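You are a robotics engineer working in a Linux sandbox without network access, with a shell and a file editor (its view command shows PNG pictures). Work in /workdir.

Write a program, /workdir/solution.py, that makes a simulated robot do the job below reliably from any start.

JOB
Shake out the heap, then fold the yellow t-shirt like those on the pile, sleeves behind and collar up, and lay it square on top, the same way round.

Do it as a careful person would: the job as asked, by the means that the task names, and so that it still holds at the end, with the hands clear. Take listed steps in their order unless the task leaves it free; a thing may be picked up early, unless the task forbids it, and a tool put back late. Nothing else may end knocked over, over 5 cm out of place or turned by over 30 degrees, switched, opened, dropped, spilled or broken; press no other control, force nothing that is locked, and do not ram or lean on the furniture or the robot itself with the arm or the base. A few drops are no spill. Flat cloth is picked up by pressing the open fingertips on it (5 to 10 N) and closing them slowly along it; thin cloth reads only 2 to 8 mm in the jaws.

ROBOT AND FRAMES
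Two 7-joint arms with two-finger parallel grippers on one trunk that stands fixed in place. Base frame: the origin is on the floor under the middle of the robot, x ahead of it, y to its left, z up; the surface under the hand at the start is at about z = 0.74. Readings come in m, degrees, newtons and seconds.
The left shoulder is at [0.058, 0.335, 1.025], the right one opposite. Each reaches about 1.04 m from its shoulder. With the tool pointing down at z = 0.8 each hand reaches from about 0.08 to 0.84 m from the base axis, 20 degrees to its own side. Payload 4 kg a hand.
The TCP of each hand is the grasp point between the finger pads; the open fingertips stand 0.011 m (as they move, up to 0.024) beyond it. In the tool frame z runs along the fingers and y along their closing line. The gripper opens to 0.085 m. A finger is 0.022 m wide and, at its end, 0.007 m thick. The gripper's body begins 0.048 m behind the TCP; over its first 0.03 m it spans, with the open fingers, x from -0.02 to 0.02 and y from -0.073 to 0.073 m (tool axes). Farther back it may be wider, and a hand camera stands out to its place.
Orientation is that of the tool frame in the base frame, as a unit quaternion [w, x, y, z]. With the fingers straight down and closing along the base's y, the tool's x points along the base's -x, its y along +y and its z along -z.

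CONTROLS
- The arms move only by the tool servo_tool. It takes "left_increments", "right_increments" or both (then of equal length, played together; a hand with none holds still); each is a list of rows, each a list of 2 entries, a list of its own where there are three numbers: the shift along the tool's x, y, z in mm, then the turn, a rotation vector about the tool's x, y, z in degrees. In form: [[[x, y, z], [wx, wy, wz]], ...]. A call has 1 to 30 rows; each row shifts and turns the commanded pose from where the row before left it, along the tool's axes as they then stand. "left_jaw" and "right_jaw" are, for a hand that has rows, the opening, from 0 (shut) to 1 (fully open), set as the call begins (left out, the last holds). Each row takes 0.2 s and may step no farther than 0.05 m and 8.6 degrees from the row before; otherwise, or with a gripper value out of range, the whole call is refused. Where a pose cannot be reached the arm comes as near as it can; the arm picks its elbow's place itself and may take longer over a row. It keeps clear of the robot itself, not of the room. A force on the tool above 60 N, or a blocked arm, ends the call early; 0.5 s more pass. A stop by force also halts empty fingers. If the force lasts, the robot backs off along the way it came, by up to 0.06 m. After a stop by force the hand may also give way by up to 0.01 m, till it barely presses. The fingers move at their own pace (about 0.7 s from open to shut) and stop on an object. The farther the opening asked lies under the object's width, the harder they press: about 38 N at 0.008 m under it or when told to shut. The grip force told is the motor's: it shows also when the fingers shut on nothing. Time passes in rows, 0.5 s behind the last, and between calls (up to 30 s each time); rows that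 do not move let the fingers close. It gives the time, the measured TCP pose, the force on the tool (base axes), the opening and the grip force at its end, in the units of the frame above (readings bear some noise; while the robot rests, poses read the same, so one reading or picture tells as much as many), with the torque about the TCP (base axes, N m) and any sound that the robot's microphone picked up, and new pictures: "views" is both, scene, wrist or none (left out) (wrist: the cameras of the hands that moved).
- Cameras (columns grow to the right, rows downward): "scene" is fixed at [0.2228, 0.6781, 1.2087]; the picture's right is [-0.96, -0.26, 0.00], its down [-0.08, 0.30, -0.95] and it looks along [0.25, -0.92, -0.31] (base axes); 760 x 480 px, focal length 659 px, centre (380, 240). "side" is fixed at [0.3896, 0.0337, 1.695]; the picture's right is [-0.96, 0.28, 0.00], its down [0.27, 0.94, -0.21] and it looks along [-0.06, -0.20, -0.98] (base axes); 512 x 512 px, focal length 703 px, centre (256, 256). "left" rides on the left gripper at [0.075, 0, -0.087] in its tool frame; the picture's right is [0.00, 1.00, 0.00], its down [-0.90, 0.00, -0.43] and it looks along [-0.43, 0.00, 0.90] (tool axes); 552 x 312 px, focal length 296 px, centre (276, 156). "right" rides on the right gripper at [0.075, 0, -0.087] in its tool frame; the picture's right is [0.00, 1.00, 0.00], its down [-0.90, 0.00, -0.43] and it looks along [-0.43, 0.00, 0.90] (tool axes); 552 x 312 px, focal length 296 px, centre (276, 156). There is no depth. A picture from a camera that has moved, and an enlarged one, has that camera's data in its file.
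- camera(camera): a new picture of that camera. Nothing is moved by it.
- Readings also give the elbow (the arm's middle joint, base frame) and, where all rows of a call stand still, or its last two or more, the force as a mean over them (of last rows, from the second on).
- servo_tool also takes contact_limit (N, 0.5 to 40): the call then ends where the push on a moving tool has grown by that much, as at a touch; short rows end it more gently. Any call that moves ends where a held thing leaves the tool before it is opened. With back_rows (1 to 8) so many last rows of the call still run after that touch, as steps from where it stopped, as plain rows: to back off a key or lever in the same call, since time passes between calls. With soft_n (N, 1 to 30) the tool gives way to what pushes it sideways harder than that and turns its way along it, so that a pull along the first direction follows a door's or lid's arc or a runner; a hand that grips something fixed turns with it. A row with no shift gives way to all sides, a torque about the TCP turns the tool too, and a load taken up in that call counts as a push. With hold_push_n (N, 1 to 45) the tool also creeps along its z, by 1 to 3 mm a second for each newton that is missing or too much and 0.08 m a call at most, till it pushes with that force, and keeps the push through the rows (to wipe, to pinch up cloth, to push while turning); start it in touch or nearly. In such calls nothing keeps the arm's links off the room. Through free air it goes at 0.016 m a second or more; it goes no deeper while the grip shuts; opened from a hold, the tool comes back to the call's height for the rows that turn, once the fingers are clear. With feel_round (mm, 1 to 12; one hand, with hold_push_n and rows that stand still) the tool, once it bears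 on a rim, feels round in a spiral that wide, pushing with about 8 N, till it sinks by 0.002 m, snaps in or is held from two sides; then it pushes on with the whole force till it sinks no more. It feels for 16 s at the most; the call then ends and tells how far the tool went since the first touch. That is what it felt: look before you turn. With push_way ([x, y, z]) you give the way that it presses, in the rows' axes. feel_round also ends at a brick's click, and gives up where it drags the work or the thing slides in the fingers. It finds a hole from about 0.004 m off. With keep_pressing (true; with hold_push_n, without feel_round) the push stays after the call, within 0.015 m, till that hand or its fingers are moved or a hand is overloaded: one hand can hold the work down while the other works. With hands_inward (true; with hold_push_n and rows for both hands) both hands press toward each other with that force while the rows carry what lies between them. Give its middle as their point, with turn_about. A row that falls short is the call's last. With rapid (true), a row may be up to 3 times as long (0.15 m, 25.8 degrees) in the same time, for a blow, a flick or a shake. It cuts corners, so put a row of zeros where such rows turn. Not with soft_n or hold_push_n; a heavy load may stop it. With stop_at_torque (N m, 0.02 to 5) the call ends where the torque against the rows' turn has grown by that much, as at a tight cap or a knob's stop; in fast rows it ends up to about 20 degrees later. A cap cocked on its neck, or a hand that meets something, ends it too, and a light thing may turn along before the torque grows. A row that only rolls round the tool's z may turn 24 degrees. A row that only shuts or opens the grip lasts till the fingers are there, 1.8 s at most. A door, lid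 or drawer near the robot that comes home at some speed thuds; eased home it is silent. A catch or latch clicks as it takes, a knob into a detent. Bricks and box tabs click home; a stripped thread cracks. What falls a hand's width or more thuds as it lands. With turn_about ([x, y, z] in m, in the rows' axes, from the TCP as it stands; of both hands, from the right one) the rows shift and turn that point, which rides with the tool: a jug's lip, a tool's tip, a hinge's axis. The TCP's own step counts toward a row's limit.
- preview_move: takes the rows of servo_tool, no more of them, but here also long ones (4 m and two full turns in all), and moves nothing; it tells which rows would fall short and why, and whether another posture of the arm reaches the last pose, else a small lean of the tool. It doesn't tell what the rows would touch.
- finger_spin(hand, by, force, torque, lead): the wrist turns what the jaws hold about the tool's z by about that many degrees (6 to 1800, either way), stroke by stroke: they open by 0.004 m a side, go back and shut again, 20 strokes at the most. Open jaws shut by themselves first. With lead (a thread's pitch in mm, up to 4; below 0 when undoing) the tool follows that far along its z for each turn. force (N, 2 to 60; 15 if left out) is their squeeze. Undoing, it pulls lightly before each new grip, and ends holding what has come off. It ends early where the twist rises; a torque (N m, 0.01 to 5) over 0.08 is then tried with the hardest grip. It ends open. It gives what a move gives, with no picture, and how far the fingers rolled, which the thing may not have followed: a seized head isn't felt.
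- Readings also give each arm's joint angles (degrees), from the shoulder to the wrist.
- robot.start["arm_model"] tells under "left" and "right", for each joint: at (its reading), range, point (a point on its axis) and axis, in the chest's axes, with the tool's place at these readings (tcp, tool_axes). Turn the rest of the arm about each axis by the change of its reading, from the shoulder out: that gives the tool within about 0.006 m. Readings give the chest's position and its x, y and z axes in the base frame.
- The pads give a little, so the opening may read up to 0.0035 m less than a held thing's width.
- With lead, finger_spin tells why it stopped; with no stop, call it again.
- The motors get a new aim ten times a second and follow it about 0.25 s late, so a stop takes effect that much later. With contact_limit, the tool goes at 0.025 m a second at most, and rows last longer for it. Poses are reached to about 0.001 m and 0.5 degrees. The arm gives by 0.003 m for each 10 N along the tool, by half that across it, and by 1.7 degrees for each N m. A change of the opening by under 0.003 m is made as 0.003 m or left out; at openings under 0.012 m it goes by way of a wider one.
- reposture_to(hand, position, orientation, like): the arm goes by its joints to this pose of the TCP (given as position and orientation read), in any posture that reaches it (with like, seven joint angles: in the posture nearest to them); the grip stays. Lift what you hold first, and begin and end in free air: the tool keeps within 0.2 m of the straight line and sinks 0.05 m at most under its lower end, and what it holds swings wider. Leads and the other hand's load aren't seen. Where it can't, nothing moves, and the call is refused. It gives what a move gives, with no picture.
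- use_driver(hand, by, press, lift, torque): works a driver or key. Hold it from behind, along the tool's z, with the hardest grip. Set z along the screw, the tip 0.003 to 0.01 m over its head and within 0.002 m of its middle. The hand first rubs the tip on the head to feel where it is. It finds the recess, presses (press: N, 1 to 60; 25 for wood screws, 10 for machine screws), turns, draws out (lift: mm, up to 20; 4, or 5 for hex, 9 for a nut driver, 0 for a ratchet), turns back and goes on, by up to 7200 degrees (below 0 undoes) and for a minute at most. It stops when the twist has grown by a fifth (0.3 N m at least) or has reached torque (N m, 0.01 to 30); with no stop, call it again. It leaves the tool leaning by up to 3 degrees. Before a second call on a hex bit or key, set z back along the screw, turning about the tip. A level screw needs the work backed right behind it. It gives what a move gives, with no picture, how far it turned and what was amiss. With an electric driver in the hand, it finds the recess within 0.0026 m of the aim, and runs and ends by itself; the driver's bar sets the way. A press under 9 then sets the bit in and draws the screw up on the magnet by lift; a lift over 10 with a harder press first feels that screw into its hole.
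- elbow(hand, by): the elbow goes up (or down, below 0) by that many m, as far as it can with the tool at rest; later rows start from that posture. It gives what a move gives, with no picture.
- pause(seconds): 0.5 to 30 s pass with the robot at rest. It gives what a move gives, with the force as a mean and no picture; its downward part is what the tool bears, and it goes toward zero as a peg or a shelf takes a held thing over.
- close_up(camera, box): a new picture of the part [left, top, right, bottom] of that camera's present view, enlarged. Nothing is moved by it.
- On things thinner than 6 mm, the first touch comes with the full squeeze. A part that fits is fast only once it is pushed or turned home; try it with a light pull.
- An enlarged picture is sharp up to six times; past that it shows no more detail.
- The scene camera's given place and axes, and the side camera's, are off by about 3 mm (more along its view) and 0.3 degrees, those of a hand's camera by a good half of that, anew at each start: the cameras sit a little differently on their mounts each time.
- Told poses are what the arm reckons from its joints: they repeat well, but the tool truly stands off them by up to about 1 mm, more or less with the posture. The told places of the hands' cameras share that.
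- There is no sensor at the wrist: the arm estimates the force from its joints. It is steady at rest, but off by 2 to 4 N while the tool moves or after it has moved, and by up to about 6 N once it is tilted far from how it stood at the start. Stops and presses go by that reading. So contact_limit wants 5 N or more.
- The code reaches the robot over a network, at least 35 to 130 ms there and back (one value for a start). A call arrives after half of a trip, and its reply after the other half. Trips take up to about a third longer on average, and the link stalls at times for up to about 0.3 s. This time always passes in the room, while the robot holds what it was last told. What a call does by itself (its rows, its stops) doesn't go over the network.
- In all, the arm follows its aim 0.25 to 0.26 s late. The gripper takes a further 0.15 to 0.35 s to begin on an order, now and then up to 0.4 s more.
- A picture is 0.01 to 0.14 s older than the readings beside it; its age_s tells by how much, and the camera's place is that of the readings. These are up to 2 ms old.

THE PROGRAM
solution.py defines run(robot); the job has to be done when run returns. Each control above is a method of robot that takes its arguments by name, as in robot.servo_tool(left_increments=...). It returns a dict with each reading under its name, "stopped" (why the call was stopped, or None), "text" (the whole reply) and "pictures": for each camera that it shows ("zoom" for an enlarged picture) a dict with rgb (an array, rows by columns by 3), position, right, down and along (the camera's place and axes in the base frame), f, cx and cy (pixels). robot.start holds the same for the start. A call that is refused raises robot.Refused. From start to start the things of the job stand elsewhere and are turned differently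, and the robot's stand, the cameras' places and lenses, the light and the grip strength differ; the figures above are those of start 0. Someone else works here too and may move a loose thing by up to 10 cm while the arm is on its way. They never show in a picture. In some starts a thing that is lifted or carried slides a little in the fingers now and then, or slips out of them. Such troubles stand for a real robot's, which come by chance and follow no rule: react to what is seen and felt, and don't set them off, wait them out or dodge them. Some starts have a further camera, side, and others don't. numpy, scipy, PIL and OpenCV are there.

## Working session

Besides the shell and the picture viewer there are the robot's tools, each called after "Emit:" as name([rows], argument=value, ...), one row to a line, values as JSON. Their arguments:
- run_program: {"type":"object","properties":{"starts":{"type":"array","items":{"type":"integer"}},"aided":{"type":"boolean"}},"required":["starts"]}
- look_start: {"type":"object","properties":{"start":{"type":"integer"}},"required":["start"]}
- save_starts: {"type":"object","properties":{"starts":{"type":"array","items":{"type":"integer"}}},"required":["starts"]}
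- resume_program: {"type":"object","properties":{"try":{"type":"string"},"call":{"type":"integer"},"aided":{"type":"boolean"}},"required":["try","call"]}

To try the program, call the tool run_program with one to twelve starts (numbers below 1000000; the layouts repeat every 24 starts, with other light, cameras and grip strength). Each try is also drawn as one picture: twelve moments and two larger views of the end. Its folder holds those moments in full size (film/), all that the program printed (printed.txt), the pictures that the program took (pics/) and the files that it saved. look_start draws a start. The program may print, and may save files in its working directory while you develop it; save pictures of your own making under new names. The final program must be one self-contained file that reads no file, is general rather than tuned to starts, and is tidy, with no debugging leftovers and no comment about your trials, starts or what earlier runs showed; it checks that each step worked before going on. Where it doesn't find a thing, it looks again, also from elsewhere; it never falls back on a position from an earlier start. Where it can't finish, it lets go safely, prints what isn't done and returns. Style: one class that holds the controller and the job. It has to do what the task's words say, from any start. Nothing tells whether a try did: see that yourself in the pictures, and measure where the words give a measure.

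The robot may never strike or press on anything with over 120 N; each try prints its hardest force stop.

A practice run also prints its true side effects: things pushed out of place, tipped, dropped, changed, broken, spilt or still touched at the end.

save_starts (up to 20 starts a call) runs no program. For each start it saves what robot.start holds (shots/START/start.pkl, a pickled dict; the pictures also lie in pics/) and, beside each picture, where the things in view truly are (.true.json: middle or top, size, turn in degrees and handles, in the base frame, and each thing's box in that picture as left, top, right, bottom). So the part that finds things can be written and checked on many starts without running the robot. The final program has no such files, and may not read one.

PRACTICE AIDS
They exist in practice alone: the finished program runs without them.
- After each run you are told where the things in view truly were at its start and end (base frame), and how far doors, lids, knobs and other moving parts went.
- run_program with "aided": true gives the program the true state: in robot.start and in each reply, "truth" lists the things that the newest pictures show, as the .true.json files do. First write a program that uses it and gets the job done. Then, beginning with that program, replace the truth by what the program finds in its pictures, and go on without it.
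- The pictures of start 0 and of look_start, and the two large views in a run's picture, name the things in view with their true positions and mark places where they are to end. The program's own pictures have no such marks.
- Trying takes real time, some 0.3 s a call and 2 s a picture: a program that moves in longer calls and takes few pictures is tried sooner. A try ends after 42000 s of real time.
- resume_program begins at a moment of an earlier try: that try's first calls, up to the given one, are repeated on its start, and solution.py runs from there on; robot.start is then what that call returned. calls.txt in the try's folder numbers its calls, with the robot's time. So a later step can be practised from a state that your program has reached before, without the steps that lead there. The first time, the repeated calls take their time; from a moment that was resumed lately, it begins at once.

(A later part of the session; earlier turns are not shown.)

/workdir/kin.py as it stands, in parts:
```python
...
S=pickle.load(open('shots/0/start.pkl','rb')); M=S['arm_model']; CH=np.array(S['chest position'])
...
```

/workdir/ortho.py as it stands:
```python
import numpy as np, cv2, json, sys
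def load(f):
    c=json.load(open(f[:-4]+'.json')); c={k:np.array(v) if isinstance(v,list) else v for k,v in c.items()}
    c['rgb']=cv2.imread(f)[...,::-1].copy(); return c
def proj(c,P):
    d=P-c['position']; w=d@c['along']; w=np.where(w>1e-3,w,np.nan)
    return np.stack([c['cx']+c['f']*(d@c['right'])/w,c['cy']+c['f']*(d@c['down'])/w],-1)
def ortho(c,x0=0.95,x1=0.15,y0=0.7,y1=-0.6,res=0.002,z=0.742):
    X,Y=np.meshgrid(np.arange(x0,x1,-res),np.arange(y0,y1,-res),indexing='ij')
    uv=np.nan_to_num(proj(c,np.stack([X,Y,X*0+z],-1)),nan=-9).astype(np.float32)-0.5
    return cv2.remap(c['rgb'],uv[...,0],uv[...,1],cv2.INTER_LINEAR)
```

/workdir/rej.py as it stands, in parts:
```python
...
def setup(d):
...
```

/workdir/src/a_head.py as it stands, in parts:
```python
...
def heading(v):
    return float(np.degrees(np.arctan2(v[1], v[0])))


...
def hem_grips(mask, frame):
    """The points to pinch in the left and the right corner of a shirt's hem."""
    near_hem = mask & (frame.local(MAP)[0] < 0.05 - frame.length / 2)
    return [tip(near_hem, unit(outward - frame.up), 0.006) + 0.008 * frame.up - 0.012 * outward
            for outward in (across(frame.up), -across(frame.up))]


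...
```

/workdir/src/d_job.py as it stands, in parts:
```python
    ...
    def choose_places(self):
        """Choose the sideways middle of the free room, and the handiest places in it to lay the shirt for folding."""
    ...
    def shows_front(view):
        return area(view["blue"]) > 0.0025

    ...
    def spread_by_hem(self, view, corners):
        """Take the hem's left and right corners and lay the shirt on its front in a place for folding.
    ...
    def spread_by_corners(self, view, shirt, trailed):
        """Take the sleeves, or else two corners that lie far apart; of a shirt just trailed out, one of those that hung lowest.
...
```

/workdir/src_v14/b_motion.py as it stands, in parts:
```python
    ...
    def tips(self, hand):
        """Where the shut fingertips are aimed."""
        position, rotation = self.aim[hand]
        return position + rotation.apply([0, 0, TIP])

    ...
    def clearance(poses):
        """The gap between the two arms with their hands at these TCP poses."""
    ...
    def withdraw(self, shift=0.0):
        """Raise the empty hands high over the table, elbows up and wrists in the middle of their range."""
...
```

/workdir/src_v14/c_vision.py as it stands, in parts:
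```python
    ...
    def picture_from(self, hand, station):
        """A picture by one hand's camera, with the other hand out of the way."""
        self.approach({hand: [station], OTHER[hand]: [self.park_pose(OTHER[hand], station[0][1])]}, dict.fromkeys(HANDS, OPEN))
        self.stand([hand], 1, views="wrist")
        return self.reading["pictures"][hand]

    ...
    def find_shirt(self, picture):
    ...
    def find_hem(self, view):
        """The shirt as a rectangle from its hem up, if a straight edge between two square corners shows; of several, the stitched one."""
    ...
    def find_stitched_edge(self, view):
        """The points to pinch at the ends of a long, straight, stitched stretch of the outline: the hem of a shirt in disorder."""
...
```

```bash
cd /workdir && cat > r14.py <<'E'
import sys,glob,numpy as np,solution as S,mock,kin
from ortho import load
from rej import setup
np.set_printoptions(precision=3,suppress=True,linewidth=200)
d='runs/023_start3014'
f=setup(d); f.choose_places()
print('near',f.near,'far',f.far,'ends',f.right_end,f.left_end,'pile',f.pile,'work',f.work_y)
for p in f.flat_places: print(p.middle,round(S.heading(p.up)))
m=f.robot
orig=m.servo_tool
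def st(**k):
    r=orig(**k)
    print('call',len(k.get('left_increments',k.get('right_increments'))),{h:(f.tips(h),round(f.yaw[h])) for h in S.HANDS},'\n     ',m.q['left'].round(),m.q['right'].round(),'clear %.3f'%f.clearance(f.aim))
    return r
m.render=lambda h:None
for name in sys.argv[1:]:
    m.servo_tool=orig
    f.withdraw(); 
    hand='left'; place=np.array([max(f.near + 0.075, 0.32), np.clip(f.work_y, .335 - 0.22, .335 + 0.22), 1.32])
    f.picture_from(hand,(place,180.,(30,0)))
    m.servo_tool=st
    view=f.find_shirt(load(f'{d}/pics/{name}_zoom.png')); shirt=f.find_hem(view); print(name,shirt,f.shows_front(view))
    print(f.spread_by_hem(view,S.hem_grips(view['shirt'],shirt)))
E
python r14.py 034 180
```

```text
near 0.4079999999999995 far 0.966 ends -0.2400000000000011 0.8279999999999998 pile Rectangle(middle=array([0.662, 0.025]), up=array([ 0.908, -0.419]), length=np.float64(0.18596157065493912), width=np.float64(0.17423842590501973)) work 0.4181739122532205
[0.648 0.358] 165
[0.648 0.358] 160
[0.648 0.358] 155
034 None FalseTraceback (most recent call last):
  File "/workdir/r14.py", line 23, in <module>
    print(f.spread_by_hem(view,S.hem_grips(view['shirt'],shirt)))
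                               ~~~~~~~~~~~^^^^^^^^^^^^^^^^^^^^^
  File "/workdir/solution.py", line 204, in hem_grips
    near_hem = mask & (frame.local(MAP)[0] < 0.05 - frame.length / 2)
                       ^^^^^^^^^^^
AttributeError: 'NoneType' object has no attribute 'local'
```

```bash
cd /workdir && cat > r14.py <<'E'
import sys,glob,numpy as np,solution as S,mock,kin
from ortho import load
from rej import setup
np.set_printoptions(precision=3,suppress=True,linewidth=200)
d='runs/023_start3014'
f=setup(d); f.choose_places()
m=f.robot
orig=m.servo_tool
def st(**k):
    r=orig(**k)
    print('call',len(k.get('left_increments',k.get('right_increments'))),{h:(f.tips(h),round(f.yaw[h])) for h in S.HANDS},m.q['left'].round(),m.q['right'].round(),'clear %.3f'%f.clearance(f.aim))
    return r
m.render=lambda h:None
for name in sys.argv[1:]:
    m.servo_tool=orig
    f.withdraw(); 
    hand='left'; place=np.array([max(f.near + 0.075, 0.32), np.clip(f.work_y, .335 - 0.22, .335 + 0.22), 1.32])
    f.picture_from(hand,(place,180.,(30,0)))
    m.servo_tool=st
    view=f.find_shirt(load(f'{d}/pics/{name}_zoom.png')); shirt=f.find_hem(view); print(name,shirt,f.shows_front(view))
    hem=S.hem_grips(view['shirt'],shirt) if shirt else f.find_stitched_edge(view)
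    print(hem)
    print(hem and f.spread_by_hem(view,hem) or ('corners',f.spread_by_corners(view,shirt,True)))
E
python r14.py 034 093 180 370 354; python -c "
import kin,numpy as np
for h in kin.M: print(h,kin.M[h]['range'])"; sed -n 60,175p runs/023_start3014/calls.txt | tr '\n' ';' | sed 's/ s servo_tool//g'; ls runs | grep -E "start(14|38|62|206|230)$"
```

```text
034 None False
[array([0.469, 0.315]), array([0.688, 0.312])]
call 8 {'left': (array([0.469, 0.315, 0.844]), 89), 'right': (array([0.688, 0.312, 0.844]), -111)} [ -6.  27. -11. 108.   7.  45.  82.] [ 34.  72. -21.  30.  -2.  44.  35.] clear 0.075
call 4 {'left': (array([0.469, 0.315, 0.744]), 89), 'right': (array([0.688, 0.312, 0.744]), -111)} [ -3.  39.  -7. 113.  10.  28.  80.] [ 34.  80. -22.  31.  -2.  37.  39.] clear 0.076
call 3 {'left': (array([0.469, 0.315, 0.744]), 89), 'right': (array([0.688, 0.312, 0.744]), -111)} [ -3.  39.  -7. 113.  10.  28.  80.] [ 34.  80. -22.  31.  -2.  37.  39.] clear 0.076
call 2 {'left': (array([0.469, 0.315, 0.744]), 89), 'right': (array([0.688, 0.312, 0.744]), -111)} [ -3.  39.  -7. 113.  10.  28.  80.] [ 34.  80. -22.  31.  -2.  37.  39.] clear 0.076
call 9 {'left': (array([0.491, 0.428, 1.245]), 85), 'right': (array([0.709, 0.409, 1.245]), -115)} [-19.  14.  -7.  50.   0. 106. 107.] [ 45.  57. -11.  21.   4.  25.  19.] clear 0.063
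call 4 {'left': (array([0.475, 0.429, 1.245]), 85), 'right': (array([0.725, 0.407, 1.245]), -115)} [-19.  12.  -7.  52.   2. 106. 107.] [47. 58. -5. 23.  7. 20. 15.] clear 0.077
call 1 {'left': (array([0.475, 0.429, 1.245]), 85), 'right': (array([0.725, 0.407, 1.245]), -115)} [-19.  12.  -7.  52.   2. 106. 107.] [47. 58. -5. 23.  7. 20. 15.] clear 0.077
call 4 {'left': (array([0.475, 0.429, 1.245]), 85), 'right': (array([0.725, 0.407, 1.245]), -115)} [-18.  12.  -7.  52.   2. 106. 107.] [47. 57. -2. 23.  2. 20. 16.] clear 0.077
IK right [0.723 0.436 1.229] 0.015 1.5 [  51.   70.  117.    2. -116.   30.   15.]
IK right [0.737 0.482 1.209] 0.045 3.8 [  52.   74.  136.    2. -134.   24.   13.]
IK right [0.751 0.528 1.189] 0.08 5.5 [  53.   76.  137.    2. -134.   20.   12.]
IK right [0.765 0.574 1.169] 0.118 6.6 [  54.   79.  137.    2. -134.   16.   10.]
IK right [0.779 0.62  1.149] 0.158 7.3 [  55.   81.  138.    2. -134.   14.    9.]
IK right [0.775 0.579 1.107] 0.119 5.5 [  54.   83.  137.    2. -134.   14.   10.]
IK right [0.771 0.537 1.066] 0.082 3.7 [  53.   85.  137.    2. -134.   13.   11.]
IK right [0.767 0.496 1.024] 0.046 2.0 [  52.   87.  137.    2. -134.   13.   12.]
IK right [0.762 0.454 0.982] 0.012 0.5 [  50.   89.  137.    2. -134.   12.   13.]
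call 13 {'left': (array([0.515, 0.327, 0.81 ]), 85), 'right': (array([0.764, 0.305, 0.81 ]), -115)} [ -4.  35.  -6. 102.   5.  44.  91.] [  51.   99.  146.   32. -152.   62.   32.] clear 0.040
call 5 {'left': (array([0.507, 0.237, 0.75 ]), 85), 'right': (array([0.756, 0.216, 0.75 ]), -115)} [  9.  41.  -4. 104.   4.  35.  80.] [  47.  100.  146.   31. -150.   75.   35.] clear 0.057
call 2 {'left': (array([0.507, 0.237, 0.75 ]), 85), 'right': (array([0.756, 0.216, 0.75 ]), -115)} [  9.  41.  -4. 104.   4.  35.  80.] [  47.  100.  146.   31. -150.   75.   35.] clear 0.057
call 5 {'left': (array([0.507, 0.237, 0.84 ]), 85), 'right': (array([0.756, 0.216, 0.84 ]), -115)} [  8.  32.  -5. 100.   3.  48.  80.] [  47.   93.  147.   32. -149.   81.   35.] clear 0.056
True
093 None True
[array([0.661, 0.324]), array([0.716, 0.513])]
call 8 {'left': (array([0.716, 0.513, 0.844]), 164), 'right': (array([0.661, 0.324, 0.844]), -156)} [-14.  61.   6.  37.  -5.  81.  34.] [ 55.  69.   2.  33.  24.  45. -43.] clear 0.104
call 4 {'left': (array([0.716, 0.513, 0.744]), 164), 'right': (array([0.661, 0.324, 0.744]), -156)} [-14.  67.   6.  44.  -6.  69.  34.] [ 55.  77.   5.  36.  26.  37. -48.] clear 0.104
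call 3 {'left': (array([0.716, 0.513, 0.744]), 164), 'right': (array([0.661, 0.324, 0.744]), -156)} [-14.  67.   6.  44.  -6.  69.  34.] [ 55.  77.   5.  36.  26.  37. -48.] clear 0.104
call 2 {'left': (array([0.716, 0.513, 0.744]), 164), 'right': (array([0.661, 0.324, 0.744]), -156)} [-14.  67.   6.  44.  -6.  69.  34.] [ 55.  77.   5.  36.  26.  37. -48.] clear 0.104
call 13 {'left': (array([0.502, 0.427, 1.245]), 265), 'right': (array([0.698, 0.41 , 1.245]), -55)} [ -3.  15.  20.  49. -10. 106. -67.] [ 41.  59. -37.  19.  29.  30.  73.] clear 0.029
call 6 {'left': (array([0.475, 0.429, 1.245]), 265), 'right': (array([0.725, 0.407, 1.245]), -55)} [ -1.  12.  20.  53.  -5. 106. -68.] [ 44.  59. -25.  22.  35.  21.  63.] clear 0.058
call 1 {'left': (array([0.475, 0.429, 1.245]), 265), 'right': (array([0.725, 0.407, 1.245]), -55)} [ -1.  12.  20.  53.  -5. 106. -68.] [ 44.  59. -25.  22.  35.  21.  63.] clear 0.058
call 4 {'left': (array([0.475, 0.429, 1.245]), 265), 'right': (array([0.725, 0.407, 1.245]), -55)} [ -1.  12.  18.  53.  -5. 106. -68.] [46. 58. -8. 23. 11. 20. 73.] clear 0.058
IK right [0.723 0.436 1.229] 0.015 1.5 [  51.   70.  116.    2. -115.   30.   75.]
IK right [0.737 0.482 1.209] 0.045 3.8 [  52.   74.  136.    2. -134.   24.   73.]
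IK right [0.751 0.528 1.189] 0.08 5.5 [  53.   76.  137.    2. -134.   20.   72.]
IK right [0.765 0.574 1.169] 0.118 6.6 [  54.   79.  137.    2. -134.   16.   70.]
IK right [0.779 0.62  1.149] 0.158 7.3 [  55.   81.  137.    2. -134.   14.   69.]
IK right [0.775 0.579 1.107] 0.119 5.5 [  54.   83.  137.    2. -134.   14.   70.]
IK right [0.771 0.537 1.066] 0.082 3.7 [  53.   85.  137.    2. -134.   13.   71.]
IK right [0.767 0.496 1.024] 0.046 2.0 [  52.   87.  137.    2. -134.   13.   72.]
IK right [0.762 0.454 0.982] 0.012 0.5 [  50.   89.  137.    2. -134.   12.   73.]
call 13 {'left': (array([0.515, 0.327, 0.81 ]), 265), 'right': (array([0.764, 0.305, 0.81 ]), -55)} [ 10.  35.  15. 102. -12.  44. -74.] [  51.   99.  146.   32. -152.   62.   92.] clear 0.033
call 5 {'left': (array([0.507, 0.237, 0.75 ]), 265), 'right': (array([0.756, 0.216, 0.75 ]), -55)} [ 20.  41.  13. 104. -15.  36. -83.] [  47.  100.  146.   31. -150.   75.   95.] clear 0.040
call 2 {'left': (array([0.507, 0.237, 0.75 ]), 265), 'right': (array([0.756, 0.216, 0.75 ]), -55)} [ 20.  41.  13. 104. -15.  36. -83.] [  47.  100.  146.   31. -150.   75.   95.] clear 0.040
call 5 {'left': (array([0.507, 0.237, 0.84 ]), 265), 'right': (array([0.756, 0.216, 0.84 ]), -55)} [ 23.  32.  16. 100. -11.  49. -86.] [  47.   93.  147.   32. -149.   81.   95.] clear 0.038
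True
180 Rectangle(middle=array([0.594, 0.422]), up=array([-1.   , -0.029]), length=np.float64(0.29557679055210734), width=np.float64(0.2807856557367041)) True
[array([0.733, 0.302]), array([0.723, 0.548])]
call 8 {'left': (array([0.723, 0.548, 0.844]), 182), 'right': (array([0.733, 0.302, 0.844]), -148)} [-16.  66.   9.  28.  -8.  87.  18.] [ 46.  71.  -0.  31.  16.  37. -23.] clear 0.149
call 4 {'left': (array([0.723, 0.548, 0.744]), 182), 'right': (array([0.733, 0.302, 0.744]), -148)} [-16.  70.   9.  36.  -9.  74.  19.] [ 47.  79.   2.  33.  16.  29. -26.] clear 0.149
call 3 {'left': (array([0.723, 0.548, 0.744]), 182), 'right': (array([0.733, 0.302, 0.744]), -148)} [-16.  70.   9.  36.  -9.  74.  19.] [ 47.  79.   2.  33.  16.  29. -26.] clear 0.149
call 2 {'left': (array([0.723, 0.548, 0.744]), 182), 'right': (array([0.733, 0.302, 0.744]), -148)} [-16.  70.   9.  36.  -9.  74.  19.] [ 47.  79.   2.  33.  16.  29. -26.] clear 0.149
call 11 {'left': (array([0.477, 0.429, 1.245]), 265), 'right': (array([0.723, 0.407, 1.245]), -65)} [  2.  12.  24.  53.  -7. 106. -67.] [ 44.  59. -22.  22.  29.  21.  56.] clear 0.051
call 1 {'left': (array([0.475, 0.429, 1.245]), 265), 'right': (array([0.725, 0.407, 1.245]), -65)} [  2.  12.  24.  53.  -6. 106. -67.] [ 44.  59. -21.  22.  30.  21.  56.] clear 0.054
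call 1 {'left': (array([0.475, 0.429, 1.245]), 265), 'right': (array([0.725, 0.407, 1.245]), -65)} [  2.  12.  24.  53.  -6. 106. -67.] [ 44.  59. -21.  22.  30.  21.  56.] clear 0.054
call 4 {'left': (array([0.475, 0.429, 1.245]), 265), 'right': (array([0.725, 0.407, 1.245]), -65)} [  1.  12.  22.  53.  -6. 106. -67.] [47. 58. -7. 23. 10. 20. 63.] clear 0.054
IK right [0.723 0.436 1.229] 0.015 1.5 [  51.   70.  116.    2. -115.   30.   65.]
IK right [0.737 0.482 1.209] 0.045 3.8 [  52.   74.  136.    2. -134.   24.   63.]
IK right [0.751 0.528 1.189] 0.08 5.5 [  53.   76.  137.    2. -134.   20.   62.]
IK right [0.765 0.574 1.169] 0.118 6.6 [  54.   79.  137.    2. -134.   16.   60.]
IK right [0.779 0.62  1.149] 0.158 7.3 [  55.   81.  137.    2. -134.   14.   59.]
IK right [0.775 0.579 1.107] 0.119 5.5 [  54.   83.  137.    2. -134.   14.   60.]
IK right [0.771 0.537 1.066] 0.082 3.7 [  53.   85.  137.    2. -134.   13.   61.]
IK right [0.767 0.496 1.024] 0.046 2.0 [  52.   87.  137.    2. -134.   13.   62.]
IK right [0.763 0.454 0.982] 0.013 0.5 [  50.   89.  137.    2. -134.   12.   63.]
call 13 {'left': (array([0.514, 0.327, 0.81 ]), 265), 'right': (array([0.764, 0.305, 0.81 ]), -65)} [ 12.  35.  18. 103. -14.  45. -72.] [  51.   99.  146.   32. -152.   62.   82.] clear 0.035
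call 5 {'left': (array([0.507, 0.237, 0.75 ]), 265), 'right': (array([0.756, 0.215, 0.75 ]), -65)} [ 22.  42.  16. 105. -18.  36. -80.] [  47.  100.  146.   31. -150.   75.   85.] clear 0.047
call 2 {'left': (array([0.507, 0.237, 0.75 ]), 265), 'right': (array([0.756, 0.215, 0.75 ]), -65)} [ 22.  42.  16. 105. -18.  36. -80.] [  47.  100.  146.   31. -150.   75.   85.] clear 0.047
call 5 {'left': (array([0.507, 0.237, 0.84 ]), 265), 'right': (array([0.756, 0.215, 0.84 ]), -65)} [ 25.  32.  20. 101. -14.  49. -84.] [  47.   93.  147.   32. -149.   81.   85.] clear 0.045
True
370 Rectangle(middle=array([0.652, 0.356]), up=array([-0.961,  0.278]), length=np.float64(0.3856014322446294), width=np.float64(0.2807270323294716)) True
[array([0.796, 0.192]), array([0.861, 0.421])]
call 8 {'left': (array([0.861, 0.421, 0.844]), 164), 'right': (array([0.796, 0.192, 0.844]), -166)} [-10.  66.   3.  31. -13.  64.  30.] [ 44.  70.   7.  35.  20.  40. -41.] clear 0.139
call 4 {'left': (array([0.861, 0.421, 0.744]), 164), 'right': (array([0.796, 0.192, 0.744]), -166)} [-10.  72.   2.  37. -13.  53.  32.] [ 45.  77.  10.  36.  21.  31. -46.] clear 0.139
call 3 {'left': (array([0.861, 0.421, 0.744]), 164), 'right': (array([0.796, 0.192, 0.744]), -166)} [-10.  72.   2.  37. -13.  53.  32.] [ 45.  77.  10.  36.  21.  31. -46.] clear 0.139
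call 2 {'left': (array([0.861, 0.421, 0.744]), 164), 'right': (array([0.796, 0.192, 0.744]), -166)} [-10.  72.   2.  37. -13.  53.  32.] [ 45.  77.  10.  36.  21.  31. -46.] clear 0.139
call 13 {'left': (array([0.482, 0.429, 1.245]), 265), 'right': (array([0.718, 0.408, 1.245]), -65)} [  1.  12.  23.  52.  -7. 106. -67.] [ 43.  58. -25.  22.  30.  23.  58.] clear 0.045
call 2 {'left': (array([0.475, 0.429, 1.245]), 265), 'right': (array([0.725, 0.407, 1.245]), -65)} [  2.  12.  23.  53.  -6. 106. -67.] [ 44.  59. -22.  22.  31.  21.  55.] clear 0.053
call 1 {'left': (array([0.475, 0.429, 1.245]), 265), 'right': (array([0.725, 0.407, 1.245]), -65)} [  2.  12.  23.  53.  -6. 106. -67.] [ 44.  59. -22.  22.  31.  21.  55.] clear 0.053
call 4 {'left': (array([0.475, 0.429, 1.245]), 265), 'right': (array([0.725, 0.407, 1.245]), -65)} [  1.  12.  22.  53.  -6. 106. -67.] [46. 58. -7. 23. 10. 20. 63.] clear 0.053
IK right [0.723 0.436 1.229] 0.015 1.5 [  51.   70.  116.    2. -115.   30.   65.]
IK right [0.737 0.482 1.209] 0.045 3.8 [  52.   74.  136.    2. -134.   24.   63.]
IK right [0.751 0.528 1.189] 0.08 5.5 [  53.   76.  137.    2. -134.   20.   62.]
IK right [0.765 0.574 1.169] 0.118 6.6 [  54.   79.  137.    2. -134.   16.   60.]
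IK right [0.779 0.62  1.149] 0.158 7.3 [  55.   81.  137.    2. -134.   14.   59.]
IK right [0.775 0.579 1.107] 0.119 5.5 [  54.   83.  137.    2. -134.   14.   60.]
IK right [0.771 0.537 1.066] 0.082 3.7 [  53.   85.  137.    2. -134.   13.   61.]
IK right [0.767 0.496 1.024] 0.046 2.0 [  52.   87.  137.    2. -134.   13.   62.]
IK right [0.762 0.454 0.982] 0.012 0.5 [  50.   89.  137.    2. -134.   12.   63.]
call 13 {'left': (array([0.515, 0.327, 0.81 ]), 265), 'right': (array([0.764, 0.305, 0.81 ]), -65)} [ 12.  35.  18. 103. -14.  45. -72.] [  51.   99.  146.   32. -152.   62.   82.] clear 0.035
call 5 {'left': (array([0.507, 0.237, 0.75 ]), 265), 'right': (array([0.756, 0.216, 0.75 ]), -65)} [ 22.  42.  16. 105. -18.  36. -81.] [  47.  100.  146.   31. -150.   75.   85.] clear 0.047
call 2 {'left': (array([0.507, 0.237, 0.75 ]), 265), 'right': (array([0.756, 0.216, 0.75 ]), -65)} [ 22.  42.  16. 105. -18.  36. -81.] [  47.  100.  146.   31. -150.   75.   85.] clear 0.047
call 5 {'left': (array([0.507, 0.237, 0.84 ]), 265), 'right': (array([0.756, 0.216, 0.84 ]), -65)} [ 25.  32.  19. 101. -13.  49. -84.] [  47.   93.  147.   32. -149.   81.   85.] clear 0.045
True
354 Rectangle(middle=array([0.581, 0.385]), up=array([-0.999,  0.033]), length=np.float64(0.2806052408103081), width=np.float64(0.28600000000000025)) False
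[array([0.707, 0.258]), array([0.711, 0.506])]
call 8 {'left': (array([0.711, 0.506, 0.844]), 179), 'right': (array([0.707, 0.258, 0.844]), -161)} [-13.  60.   8.  40.  -7.  80.  19.] [ 49.  68.   2.  34.  21.  48. -40.] clear 0.138
call 4 {'left': (array([0.711, 0.506, 0.744]), 179), 'right': (array([0.707, 0.258, 0.744]), -161)} [-13.  66.   8.  47.  -8.  68.  20.] [ 50.  75.   4.  37.  22.  38. -44.] clear 0.138
call 3 {'left': (array([0.711, 0.506, 0.744]), 179), 'right': (array([0.707, 0.258, 0.744]), -161)} [-13.  66.   8.  47.  -8.  68.  20.] [ 50.  75.   4.  37.  22.  38. -44.] clear 0.138
call 2 {'left': (array([0.711, 0.506, 0.744]), 179), 'right': (array([0.707, 0.258, 0.744]), -161)} [-13.  66.   8.  47.  -8.  68.  20.] [ 50.  75.   4.  37.  22.  38. -44.] clear 0.138
call 9 {'left': (array([0.632, 0.538, 1.245]), 165), 'right': (array([0.568, 0.298, 1.245]), -175)} [-18.  30.   7.  28.  -5.  99.  37.] [ 48.  39. -11.  30.   9.  63. -49.] clear 0.155
call 1 {'left': (array([0.633, 0.54 , 1.245]), 165), 'right': (array([0.567, 0.296, 1.245]), -175)} [-18.  30.   7.  28.  -5.  99.  37.] [ 48.  39. -11.  30.  10.  63. -49.] clear 0.159
call 1 {'left': (array([0.633, 0.54 , 1.245]), 165), 'right': (array([0.567, 0.296, 1.245]), -175)} [-18.  30.   7.  28.  -5.  99.  37.] [ 48.  39. -11.  30.  10.  63. -49.] clear 0.159
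call 4 {'left': (array([0.633, 0.54 , 1.245]), 165), 'right': (array([0.567, 0.296, 1.245]), -175)} [-19.  30.   6.  28.  -4.  99.  37.] [ 48.  39. -10.  30.   9.  63. -49.] clear 0.159
call 12 {'left': (array([0.78 , 0.454, 0.81 ]), 165), 'right': (array([0.714, 0.21 , 0.81 ]), -175)} [-9. 68.  5. 29. -5. 79. 26.] [ 37.  71.  -9.  30.  10.  54. -37.] clear 0.154
call 5 {'left': (array([0.867, 0.43 , 0.75 ]), 165), 'right': (array([0.801, 0.186, 0.75 ]), -175)} [-6. 74.  5. 29. -6. 60. 24.] [ 33.  78.  -9.  30.  11.  37. -34.] clear 0.152
call 2 {'left': (array([0.867, 0.43 , 0.75 ]), 165), 'right': (array([0.801, 0.186, 0.75 ]), -175)} [-6. 74.  5. 29. -6. 60. 24.] [ 33.  78.  -9.  30.  11.  37. -34.] clear 0.152
call 5 {'left': (array([0.867, 0.43 , 0.84 ]), 165), 'right': (array([0.801, 0.186, 0.84 ]), -175)} [-6. 67.  5. 29. -6. 64. 24.] [ 33.  71.  -9.  30.  11.  43. -33.] clear 0.151
True
left [[-175.0, 175.0], [-126.0, 126.0], [-175.0, 175.0], [2.0, 145.0], [-175.0, 175.0], [-117.0, 117.0], [-175.0, 175.0]]
right [[-175.0, 175.0], [-126.0, 126.0], [-175.0, 175.0], [2.0, 145.0], [-175.0, 175.0], [-117.0, 117.0], [-175.0, 175.0]]
60 153.6;61 156.7;62 161.2;63 163.0;64 166.3;65 169.7;66 171.4;67 172.9;68 174.7;69 177.2;70 178.0;71 178.4 s close_up;72 182.4;73 183.9;74 185.2;75 191.0;76 194.3;77 195.9;78 197.0;79 200.7;80 203.0;81 205.5;82 207.9;83 210.1;84 214.3 s reposture_to;85 219.2 s reposture_to;86 221.1;87 221.9;88 222.3 s close_up;89 226.4;90 227.9;91 229.2;92 231.8;93 235.8;94 240.3;95 241.2;96 244.6;97 248.0;98 249.6;99 251.8;100 253.5;101 256.9;102 258.5;103 258.9 s close_up;104 262.8;105 265.0;106 266.4;107 272.2;108 275.3;109 276.9;110 277.9;111 280.9;112 282.5;113 284.8;114 286.5;115 288.8;116 293.1 s reposture_to;117 297.5 s reposture_to;118 299.7;119 301.2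;120 301.7 s close_up;121 305.6;122 307.1;123 308.3;124 314.2;125 316.5;126 321.2;127 322.8;128 326.2;129 330.2;130 332.6;131 334.8;132 336.4;133 339.5;134 341.1;135 341.5 s close_up;136 343.7 s reposture_to;137 346.5 s reposture_to;138 348.7;139 350.2;140 350.7 s close_up;141 354.2;142 355.8;143 364.0;144 364.9;145 365.2 s close_up;146 369.3;147 370.8;148 372.0;149 377.8;150 380.8;151 381.6;152 382.5;153 386.0;154 387.5;155 388.6;156 390.2;157 392.4;158 396.2 s reposture_to;159 400.8 s reposture_to;160 402.7;161 403.6;162 404.0 s close_up;163 406.2;164 407.6;165 408.9;166 410.3;167 411.1;168 413.6;169 417.6;170 421.1;171 422.3;172 423.8;173 425.6;174 428.2;175 429.8;007_start14
008_start14
010_start14
013_start14
014_start14
016_start14
017_start14
018_start14
019_start14
020_start14
022_start206
```

```bash
cd /workdir && grep -h "contact_limit" -A1 runs/022_start206/log.txt runs/020_start14/log.txt runs/019_start14/log.txt runs/018_start14/log.txt | cut -c1-330; echo; for d in runs/02[012]*; do [ -f $d/log.txt ] && echo $d $(grep "NOTE span" $d/log.txt | awk '{print $NF}'); done; for d in runs/023*; do echo $d $(sed -n 14,19p $d/calls.txt | awk '{print $2}'); done
```

```text
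[  762  52.2] #16 servo_tool rows=28 {'contact_limit': 5.0} | l 0.5951 0.6365 1.1880 E 0.27 0.49 1.35 F -0.9 -3.2 -1.1 w 4.0 | r 0.5932 0.1895 1.1843 E 0.29 -0.16 1.33 F -0.6 -1.2 -0.3 w 1.4 ODD {'stopped': 'stopped in row 27 (left hand): the force on the tool changed'}
[  762  52.2] NOTE span 0.428
--
[ 1594  86.8] #31 servo_tool rows=1 {'contact_limit': 5.0} | l 0.6266 0.5345 1.2610 E 0.26 0.42 1.38 F -0.5 -3.3 -2.3 w 2.9 | r 0.5606 0.2876 1.2529 E 0.27 -0.13 1.33 F -0.8 -2.1 -0.2 w 3.6 
[ 1594  86.8] NOTE span 0.25
--
[ 5908 313.5] #135 servo_tool rows=17 {'contact_limit': 5.0} | l 0.5975 0.6297 1.1881 E 0.27 0.50 1.35 F -0.4 -4.6 -0.4 w 2.9 | r 0.5898 0.1996 1.1820 E 0.29 -0.15 1.33 F -1.7 0.9 -0.3 w 2.2 ODD {'stopped': 'stopped in row 16 (left hand): the force on the tool changed'}
[ 5908 313.5] NOTE span 0.412
--
[ 6515 349.6] #150 servo_tool rows=6 {'contact_limit': 5.0} | l 0.5946 0.6442 1.1895 E 0.26 0.51 1.35 F 0.0 -3.4 -1.9 w 3.6 | r 0.5909 0.1790 1.1839 E 0.29 -0.17 1.34 F -0.5 0.7 0.3 w 3.2 
[ 6515 349.6] NOTE span 0.465
--
[ 7041 382.2] #165 servo_tool rows=8 {'contact_limit': 5.0} | l 0.5986 0.6453 1.1884 E 0.27 0.50 1.34 F 0.9 -5.6 0.6 w 3.2 | r 0.5887 0.1813 1.1838 E 0.29 -0.17 1.34 F -1.6 2.3 -1.2 w 2.9 
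[ 7041 382.2] NOTE span 0.465
--
[ 7736 419.2] #180 servo_tool rows=13 {'contact_limit': 5.0} | l 0.5941 0.6484 1.1904 E 0.27 0.50 1.35 F 0.4 -2.0 -1.6 w 3.2 | r 0.5915 0.1795 1.1848 E 0.29 -0.16 1.34 F -1.8 0.9 0.1 w 3.2 
[ 7736 419.2] NOTE span 0.465
--
[ 8329 454.6] #195 servo_tool rows=8 {'contact_limit': 5.0} | l 0.5949 0.6426 1.1888 E 0.27 0.50 1.35 F -0.1 -3.1 -0.7 w 4.0 | r 0.5903 0.1816 1.1831 E 0.29 -0.17 1.34 F -0.7 2.8 -1.1 w 4.3 ODD {'stopped': 'stopped in row 8 (right hand): the force on the tool changed'}
[ 8329 454.6] NOTE span 0.443
--
[ 9489 490.1] #210 servo_tool rows=21 {'contact_limit': 5.0} | l 0.5971 0.5753 1.1882 E 0.28 0.46 1.36 F -0.5 -0.8 -0.3 w 4.0 | r 0.5892 0.2486 1.1811 E 0.26 -0.12 1.33 F -2.2 -1.4 -0.6 w 3.2 ODD {'stopped': 'stopped in row 9 (left hand): the force on the tool changed '}
[ 9489 490.1] NOTE span 0.305
--
[10044 521.6] #225 servo_tool rows=1 {'contact_limit': 5.0} | l 0.6246 0.5395 1.2618 E 0.25 0.45 1.38 F -1.0 -2.3 -0.3 w 2.9 | r 0.5585 0.2785 1.2532 E 0.23 -0.13 1.35 F -1.1 -1.3 -0.2 w 2.9 
[10044 521.6] NOTE span 0.262
--
[  779  49.5] #16 servo_tool rows=29 {'contact_limit': 5.0} | l 0.5972 0.6348 1.1888 E 0.30 0.44 1.35 F 0.2 -3.9 -1.9 w 4.1 | r 0.5931 0.1879 1.1825 E 0.29 -0.16 1.33 F -0.7 3.6 -0.7 w 1.7 ODD {'stopped': 'stopped in row 29 (left hand): the force on the tool changed'}
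[  779  49.5] NOTE span 0.428
--
[ 1334  79.1] #31 servo_tool rows=1 {'contact_limit': 5.0} | l 0.6347 0.5315 1.2620 E 0.26 0.40 1.39 F -0.3 -1.9 -2.2 w 2.4 | r 0.5513 0.2863 1.2527 E 0.26 -0.14 1.34 F -0.1 1.3 -1.6 w 2.9 
[ 1334  79.1] NOTE span 0.25
--
[  600  50.8] #16 servo_tool rows=29 {'contact_limit': 5.0} | l 0.5970 0.6364 1.1879 E 0.30 0.44 1.35 F -0.5 -3.4 -0.4 w 4.1 | r 0.5913 0.1896 1.1821 E 0.29 -0.16 1.33 F -0.9 3.3 0.2 w 1.7 ODD {'stopped': 'stopped in row 29 (left hand): the force on the tool changed'}
[  600  50.8] NOTE span 0.428
--
[ 1202  83.5] #31 servo_tool rows=2 {'contact_limit': 5.0} | l 0.6352 0.5287 1.2628 E 0.26 0.40 1.39 F 0.6 -1.3 0.7 w 4.1 | r 0.5504 0.2895 1.2534 E 0.27 -0.14 1.33 F -1.5 1.5 -1.3 w 2.4 
[ 1202  83.5] NOTE span 0.25
--
[  820  50.5] #17 servo_tool rows=29 {'contact_limit': 5.0} | l 0.5957 0.6311 1.1898 E 0.29 0.44 1.36 F -0.1 -4.1 -2.2 w 4.1 | r 0.5934 0.1890 1.1830 E 0.30 -0.16 1.33 F -0.7 2.9 -0.5 w 1.7 ODD {'stopped': 'stopped in row 29 (left hand): the force on the tool changed'}
[  820  50.5] NOTE span 0.424
--
[ 1511  80.5] #32 servo_tool rows=1 {'contact_limit': 5.0} | l 0.6356 0.5315 1.2629 E 0.26 0.41 1.38 F -0.2 -2.2 0.3 w 2.4 | r 0.5492 0.2871 1.2523 E 0.27 -0.14 1.33 F 1.4 1.2 -1.4 w 2.4 
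[ 1511  80.5] NOTE span 0.25

runs/020_start1 0.426 0.255
runs/020_start10 0.465 0.25
runs/020_start11 0.42 0.25
runs/020_start13 0.415 0.254
runs/020_start14 0.428 0.25
runs/020_start17 0.412 0.252
runs/020_start18 0.417 0.256
runs/020_start2 0.421 0.25
runs/020_start21 0.465 0.25
runs/020_start5 0.415 0.25
runs/020_start8 0.427 0.256 0.26
runs/020_start9 0.423 0.258
runs/022_start204 0.444 0.25 0.352 0.364 0.465 0.432 0.42 0.465 0.438
runs/022_start206 0.428 0.25 0.412 0.465 0.465 0.465 0.443 0.305 0.262
runs/022_start207 0.423 0.25
runs/022_start208 0.427 0.253
runs/022_start211 0.414 0.25
runs/022_start212 0.421 0.257 0.268 0.361 0.371 0.451 0.25
runs/022_start214 0.427 0.25
runs/022_start216 0.3 0.446 0.263 0.257 0.25 0.375 0.259
runs/022_start219 0.425 0.253 0.443 0.406 0.465 0.465 0.258
runs/022_start220 0.422 0.25
runs/022_start222 0.402 0.362 0.429 0.253 0.25 0.23 0.386
runs/022_start223 0.221 0.25
runs/023_start3000 48.8 51.6 58.0 58.8 61.3 64.6
runs/023_start3002 46.3 48.9 55.4 56.2 59.2 62.5
runs/023_start3004 50.1 53.3 59.6 60.4 63.8 67.5
runs/023_start3006 46.6 49.5 55.5 56.3 59.4 62.7
runs/023_start3008 46.3 48.8 55.4 56.2 59.4 62.9
runs/023_start3010 46.5 49.0 55.0 55.8 59.4 62.7
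runs/023_start3012 47.0 49.7 52.4 53.1 56.1 60.3
runs/023_start3014 47.2 50.5 51.7 52.7 56.5 61.2
runs/023_start3016 48.4 51.2 57.5 58.3 61.4 65.0
runs/023_start3018 49.0 51.2 57.6 58.3 61.2 64.6
runs/023_start3020 45.4 48.3 54.5 55.2 58.1 61.5
runs/023_start3022 41.6 44.2 50.4 51.2 54.2 57.6
```

```bash
cd /workdir && grep -h "contact_limit" -B1 -A2 runs/022*/log.txt | grep -v "^--" | sed 's/servo_tool//; s/ E [-0-9. ]*F/ F/g' | cut -c1-260 | head -70
```

```text
[  649  50.7] #15  rows=7 {'rapid': True} | l 0.5368 0.2041 1.1899 F -0.7 1.7 0.3 w 3.9 | r 0.5392 0.0143 1.1872 F -1.9 -0.6 -0.5 w 3.6 
[  910  57.6] #16  rows=29 {'contact_limit': 5.0} | l 0.5361 0.3369 1.1918 F -0.4 -2.3 -1.2 w 3.9 | r 0.5390 -0.1198 1.1884 F 0.5 2.7 -0.2 w 3.6 ODD {'stopped': 'stopped in row 29 (right hand): the force on the tool change'}
[  910  57.6] NOTE span 0.444
[  941  58.4] #17  rows=1 {} | l 0.5376 0.3327 1.1940 F -1.0 -0.5 -2.4 w 3.9 | r 0.5362 -0.1140 1.1950 F 1.7 1.2 -0.4 w 3.6 
[ 1721  87.8] #31  rows=9 {'rapid': True} | l 0.4488 0.1978 1.2643 F 0.3 0.2 0.0 w 2.8 | r 0.6158 0.0150 1.2611 F -1.5 0.7 -1.9 w 3.6 
[ 1747  88.6] #32  rows=1 {'contact_limit': 5.0} | l 0.4473 0.1998 1.2646 F 0.5 0.6 0.5 w 2.8 | r 0.6170 0.0140 1.2619 F -0.3 1.7 -0.9 w 3.6 
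[ 1747  88.6] NOTE span 0.25
[ 1778  89.3] #33  rows=1 {} | l 0.4475 0.1996 1.2643 F 0.6 0.7 0.5 w 2.8 | r 0.6169 0.0141 1.2618 F -2.1 1.0 -1.8 w 3.6 
[ 5936 293.1] #118  rows=8 {'rapid': True} | l 0.5372 0.2571 1.1910 F -0.3 2.8 -2.7 w 4.5 | r 0.5355 -0.0289 1.1877 F 0.2 -0.5 -0.6 w 4.8 
[ 6000 295.8] #119  rows=18 {'contact_limit': 5.0} | l 0.5372 0.2969 1.1907 F 0.1 -1.1 -1.1 w 4.5 | r 0.5364 -0.0682 1.1885 F 0.4 2.3 -0.7 w 4.8 ODD {'stopped': 'stopped in row 11 (left hand): the force on the tool changed'}
[ 6000 295.8] NOTE span 0.352
[ 6015 296.6] #120  rows=1 {} | l 0.5367 0.2890 1.1943 F 0.5 0.8 -0.5 w 4.5 | r 0.5364 -0.0668 1.1933 F 0.3 0.2 0.4 w 4.8 
[ 6681 325.4] #133  rows=8 {'rapid': True} | l 0.5381 0.2751 1.1903 F 0.6 2.0 -1.8 w 3.9 | r 0.5360 -0.0544 1.1907 F 0.8 0.3 0.6 w 3.9 
[ 6732 327.5] #134  rows=14 {'contact_limit': 5.0} | l 0.5381 0.2990 1.1903 F -0.9 0.3 -2.1 w 3.6 | r 0.5360 -0.0786 1.1920 F 0.4 2.5 0.6 w 3.9 ODD {'stopped': 'stopped in row 8 (left hand): the force on the tool changed '}
[ 6732 327.5] NOTE span 0.364
[ 6747 328.2] #135  rows=1 {} | l 0.5370 0.2957 1.1937 F -1.4 1.0 -2.2 w 3.6 | r 0.5355 -0.0724 1.1941 F 0.4 0.9 1.1 w 3.9 
[ 7362 358.5] #148  rows=8 {'rapid': True} | l 0.5365 0.2910 1.1908 F -0.6 1.5 -1.0 w 3.9 | r 0.5358 -0.0655 1.1901 F 1.4 -1.6 -0.6 w 3.1 
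[ 7426 361.2] #149  rows=11 {'contact_limit': 5.0} | l 0.5366 0.3427 1.1912 F 0.3 -2.3 -0.6 w 3.9 | r 0.5367 -0.1167 1.1906 F 0.2 2.9 0.7 w 3.1 
[ 7426 361.2] NOTE span 0.465
[ 7451 362.0] #150  rows=1 {} | l 0.5366 0.3427 1.1912 F 0.2 -2.4 -0.5 w 3.9 | r 0.5367 -0.1166 1.1906 F 0.2 2.9 0.8 w 3.1 
[ 8033 391.6] #163  rows=9 {'rapid': True} | l 0.5386 0.2783 1.1913 F -0.9 1.2 -2.0 w 3.6 | r 0.5349 -0.0489 1.1901 F 0.1 -0.2 -0.3 w 4.8 
[ 8104 395.2] #164  rows=15 {'contact_limit': 5.0} | l 0.5382 0.3382 1.1914 F -1.2 -2.6 -1.9 w 3.6 | r 0.5351 -0.1065 1.1900 F 1.1 2.6 -0.6 w 4.8 ODD {'stopped': 'stopped in row 15 (right hand): the force on the tool change'}
[ 8104 395.2] NOTE span 0.432
[ 8120 396.0] #165  rows=1 {} | l 0.5378 0.3288 1.1942 F -0.5 0.2 -1.7 w 3.6 | r 0.5368 -0.1061 1.1952 F 0.9 2.4 -0.8 w 4.8 
[ 9101 426.0] #178  rows=8 {'rapid': True} | l 0.5361 0.2736 1.1912 F -1.3 0.4 -1.6 w 3.6 | r 0.5345 -0.0495 1.1896 F -0.4 -1.3 -1.3 w 5.9 
[ 9245 429.4] #179  rows=15 {'contact_limit': 5.0} | l 0.5365 0.3292 1.1922 F -2.4 -2.2 -2.0 w 3.6 | r 0.5351 -0.1037 1.1907 F 0.2 3.5 0.0 w 5.9 ODD {'stopped': 'stopped in row 14 (right hand): the force on the tool change'}
[ 9245 429.4] NOTE span 0.42
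[ 9273 430.2] #180  rows=1 {} | l 0.5369 0.3234 1.1942 F -2.1 0.4 -1.6 w 3.6 | r 0.5366 -0.0996 1.1933 F 0.0 1.9 -0.5 w 5.9 
[ 9918 461.6] #194  rows=8 {'rapid': True} | l 0.5383 0.3020 1.1902 F -1.7 3.2 0.2 w 3.1 | r 0.5371 -0.0804 1.1911 F 1.0 -0.9 -0.6 w 4.5 
[ 9960 464.0] #195  rows=9 {'contact_limit': 5.0} | l 0.5396 0.3419 1.1907 F -1.2 0.0 -0.1 w 3.1 | r 0.5376 -0.1198 1.1917 F -0.2 1.3 -0.4 w 4.5 
[ 9960 464.0] NOTE span 0.465
[ 9973 464.8] #196  rows=1 {} | l 0.5393 0.3419 1.1908 F -0.7 0.0 -0.1 w 3.1 | r 0.5379 -0.1199 1.1914 F -0.2 1.3 -0.3 w 3.9 
[10418 498.5] #210  rows=9 {'rapid': True} | l 0.5364 0.2995 1.1903 F -1.4 1.8 -1.5 w 2.5 | r 0.5379 -0.0733 1.1882 F 0.6 -0.1 -0.7 w 3.1 
[10479 501.2] #211  rows=10 {'contact_limit': 5.0} | l 0.5368 0.3379 1.1895 F -0.9 -1.3 -1.1 w 2.5 | r 0.5386 -0.1127 1.1881 F 1.2 1.9 -0.5 w 2.8 ODD {'stopped': 'stopped in row 10 (left hand): the force on the tool changed'}
[10479 501.2] NOTE span 0.438
[10494 502.0] #212  rows=1 {} | l 0.5365 0.3319 1.1937 F -1.0 0.0 -1.4 w 2.5 | r 0.5369 -0.1081 1.1941 F 0.6 1.1 -1.0 w 2.8 
[  551  46.1] #15  rows=9 {'rapid': True} | l 0.5967 0.5157 1.1889 F -1.5 0.2 -1.8 w 4.0 | r 0.5948 0.3102 1.1792 F -2.3 -2.2 1.1 w 1.4 
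[  762  52.2] #16  rows=28 {'contact_limit': 5.0} | l 0.5951 0.6365 1.1880 F -0.9 -3.2 -1.1 w 4.0 | r 0.5932 0.1895 1.1843 F -0.6 -1.2 -0.3 w 1.4 ODD {'stopped': 'stopped in row 27 (left hand): the force on the tool changed'}
[  762  52.2] NOTE span 0.428
[  788  53.0] #17  rows=1 {} | l 0.5949 0.6301 1.1933 F -1.0 -1.9 -1.0 w 4.0 | r 0.5907 0.1940 1.1899 F -1.2 -1.6 -0.1 w 1.4 
[ 1553  85.3] #30  rows=9 {'rapid': True} | l 0.6261 0.5316 1.2602 F -0.4 -1.4 -1.3 w 2.9 | r 0.5631 0.2910 1.2498 F -1.7 -2.4 1.1 w 3.6 
[ 1594  86.8] #31  rows=1 {'contact_limit': 5.0} | l 0.6266 0.5345 1.2610 F -0.5 -3.3 -2.3 w 2.9 | r 0.5606 0.2876 1.2529 F -0.8 -2.1 -0.2 w 3.6 
[ 1594  86.8] NOTE span 0.25
[ 1635  88.4] #32  rows=1 {} | l 0.6267 0.5344 1.2615 F 0.2 -2.5 -2.8 w 2.9 | r 0.5609 0.2873 1.2532 F -0.8 -1.9 -0.3 w 3.6 
[ 5839 309.8] #134  rows=8 {'rapid': True} | l 0.5990 0.5649 1.1893 F 0.1 0.1 -0.5 w 2.9 | r 0.5900 0.2624 1.1788 F -1.4 -1.5 -1.9 w 2.2 
[ 5908 313.5] #135  rows=17 {'contact_limit': 5.0} | l 0.5975 0.6297 1.1881 F -0.4 -4.6 -0.4 w 2.9 | r 0.5898 0.1996 1.1820 F -1.7 0.9 -0.3 w 2.2 ODD {'stopped': 'stopped in row 16 (left hand): the force on the tool changed'}
[ 5908 313.5] NOTE span 0.412
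[ 5921 314.3] #136  rows=1 {} | l 0.5941 0.6220 1.1936 F 0.0 -3.3 0.0 w 2.9 | r 0.5917 0.2019 1.1888 F -1.3 1.2 0.6 w 2.2 
[ 6468 347.6] #149  rows=8 {'rapid': True} | l 0.5947 0.6150 1.1893 F -0.7 -0.5 -0.7 w 3.6 | r 0.5910 0.2080 1.1814 F -0.7 -0.7 -0.6 w 3.2 
[ 6515 349.6] #150  rows=6 {'contact_limit': 5.0} | l 0.5946 0.6442 1.1895 F 0.0 -3.4 -1.9 w 3.6 | r 0.5909 0.1790 1.1839 F -0.5 0.7 0.3 w 3.2 
[ 6515 349.6] NOTE span 0.465
[ 6533 350.4] #151  rows=1 {} | l 0.5945 0.6441 1.1892 F 0.0 -3.4 -1.9 w 3.6 | r 0.5910 0.1791 1.1837 F -0.4 0.8 0.4 w 3.2 
[ 6996 380.1] #164  rows=8 {'rapid': True} | l 0.5986 0.6130 1.1885 F -1.0 -1.3 0.3 w 3.2 | r 0.5891 0.2132 1.1839 F -1.3 -1.6 -0.2 w 2.9 
[ 7041 382.2] #165  rows=8 {'contact_limit': 5.0} | l 0.5986 0.6453 1.1884 F 0.9 -5.6 0.6 w 3.2 | r 0.5887 0.1813 1.1838 F -1.6 2.3 -1.2 w 2.9 
[ 7041 382.2] NOTE span 0.465
[ 7057 383.0] #166  rows=1 {} | l 0.5986 0.6452 1.1885 F 0.9 -5.6 0.7 w 3.2 | r 0.5889 0.1812 1.1838 F -1.7 2.5 -1.2 w 2.9 
[ 7652 415.2] #179  rows=8 {'rapid': True} | l 0.5961 0.5894 1.1895 F 0.2 -0.4 -0.2 w 3.2 | r 0.5905 0.2367 1.1831 F -1.5 -1.9 0.0 w 3.2 
[ 7736 419.2] #180  rows=13 {'contact_limit': 5.0} | l 0.5941 0.6484 1.1904 F 0.4 -2.0 -1.6 w 3.2 | r 0.5915 0.1795 1.1848 F -1.8 0.9 0.1 w 3.2 
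[ 7736 419.2] NOTE span 0.465
[ 7750 420.0] #181  rows=1 {} | l 0.5942 0.6486 1.1900 F 0.4 -2.1 -1.6 w 3.2 | r 0.5915 0.1795 1.1848 F -1.9 0.9 0.2 w 3.2 
[ 8264 452.1] #194  rows=8 {'rapid': True} | l 0.5955 0.6100 1.1889 F -0.9 -2.8 -1.8 w 4.3 | r 0.5909 0.2144 1.1825 F -1.1 0.0 -1.2 w 4.3 
[ 8329 454.6] #195  rows=8 {'contact_limit': 5.0} | l 0.5949 0.6426 1.1888 F -0.1 -3.1 -0.7 w 4.0 | r 0.5903 0.1816 1.1831 F -0.7 2.8 -1.1 w 4.3 ODD {'stopped': 'stopped in row 8 (right hand): the force on the tool changed'}
[ 8329 454.6] NOTE span 0.443
[ 8349 455.4] #196  rows=1 {} | l 0.5945 0.6376 1.1932 F 0.1 -2.0 -0.4 w 4.0 | r 0.5915 0.1860 1.1895 F -2.0 0.2 -1.3 w 4.3 
[ 9427 487.8] #209  rows=9 {'rapid': True} | l 0.5971 0.5442 1.1888 F -0.1 0.3 -0.7 w 4.0 | r 0.5888 0.2793 1.1806 F -1.7 -0.7 -1.0 w 3.6 
[ 9489 490.1] #210  rows=21 {'contact_limit': 5.0} | l 0.5971 0.5753 1.1882 F -0.5 -0.8 -0.3 w 4.0 | r 0.5892 0.2486 1.1811 F -2.2 -1.4 -0.6 w 3.2 ODD {'stopped': 'stopped in row 9 (left hand): the force on the tool changed '}
[ 9489 490.1] NOTE span 0.305
[ 9512 491.0] #211  rows=1 {} | l 0.5966 0.5691 1.1934 F -1.8 -0.6 0.2 w 4.0 | r 0.5895 0.2534 1.1888 F -2.2 -2.4 -1.6 w 3.2 
[10030 520.6] #224  rows=9 {'rapid': True} | l 0.6241 0.5380 1.2612 F -1.3 -1.5 -1.9 w 2.9 | r 0.5596 0.2800 1.2521 F 0.2 -1.1 -1.4 w 2.9 
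[10044 521.6] #225  rows=1 {'contact_limit': 5.0} | l 0.6246 0.5395 1.2618 F -1.0 -2.3 -0.3 w 2.9 | r 0.5585 0.2785 1.2532 F -1.1 -1.3 -0.2 w 2.9 
```

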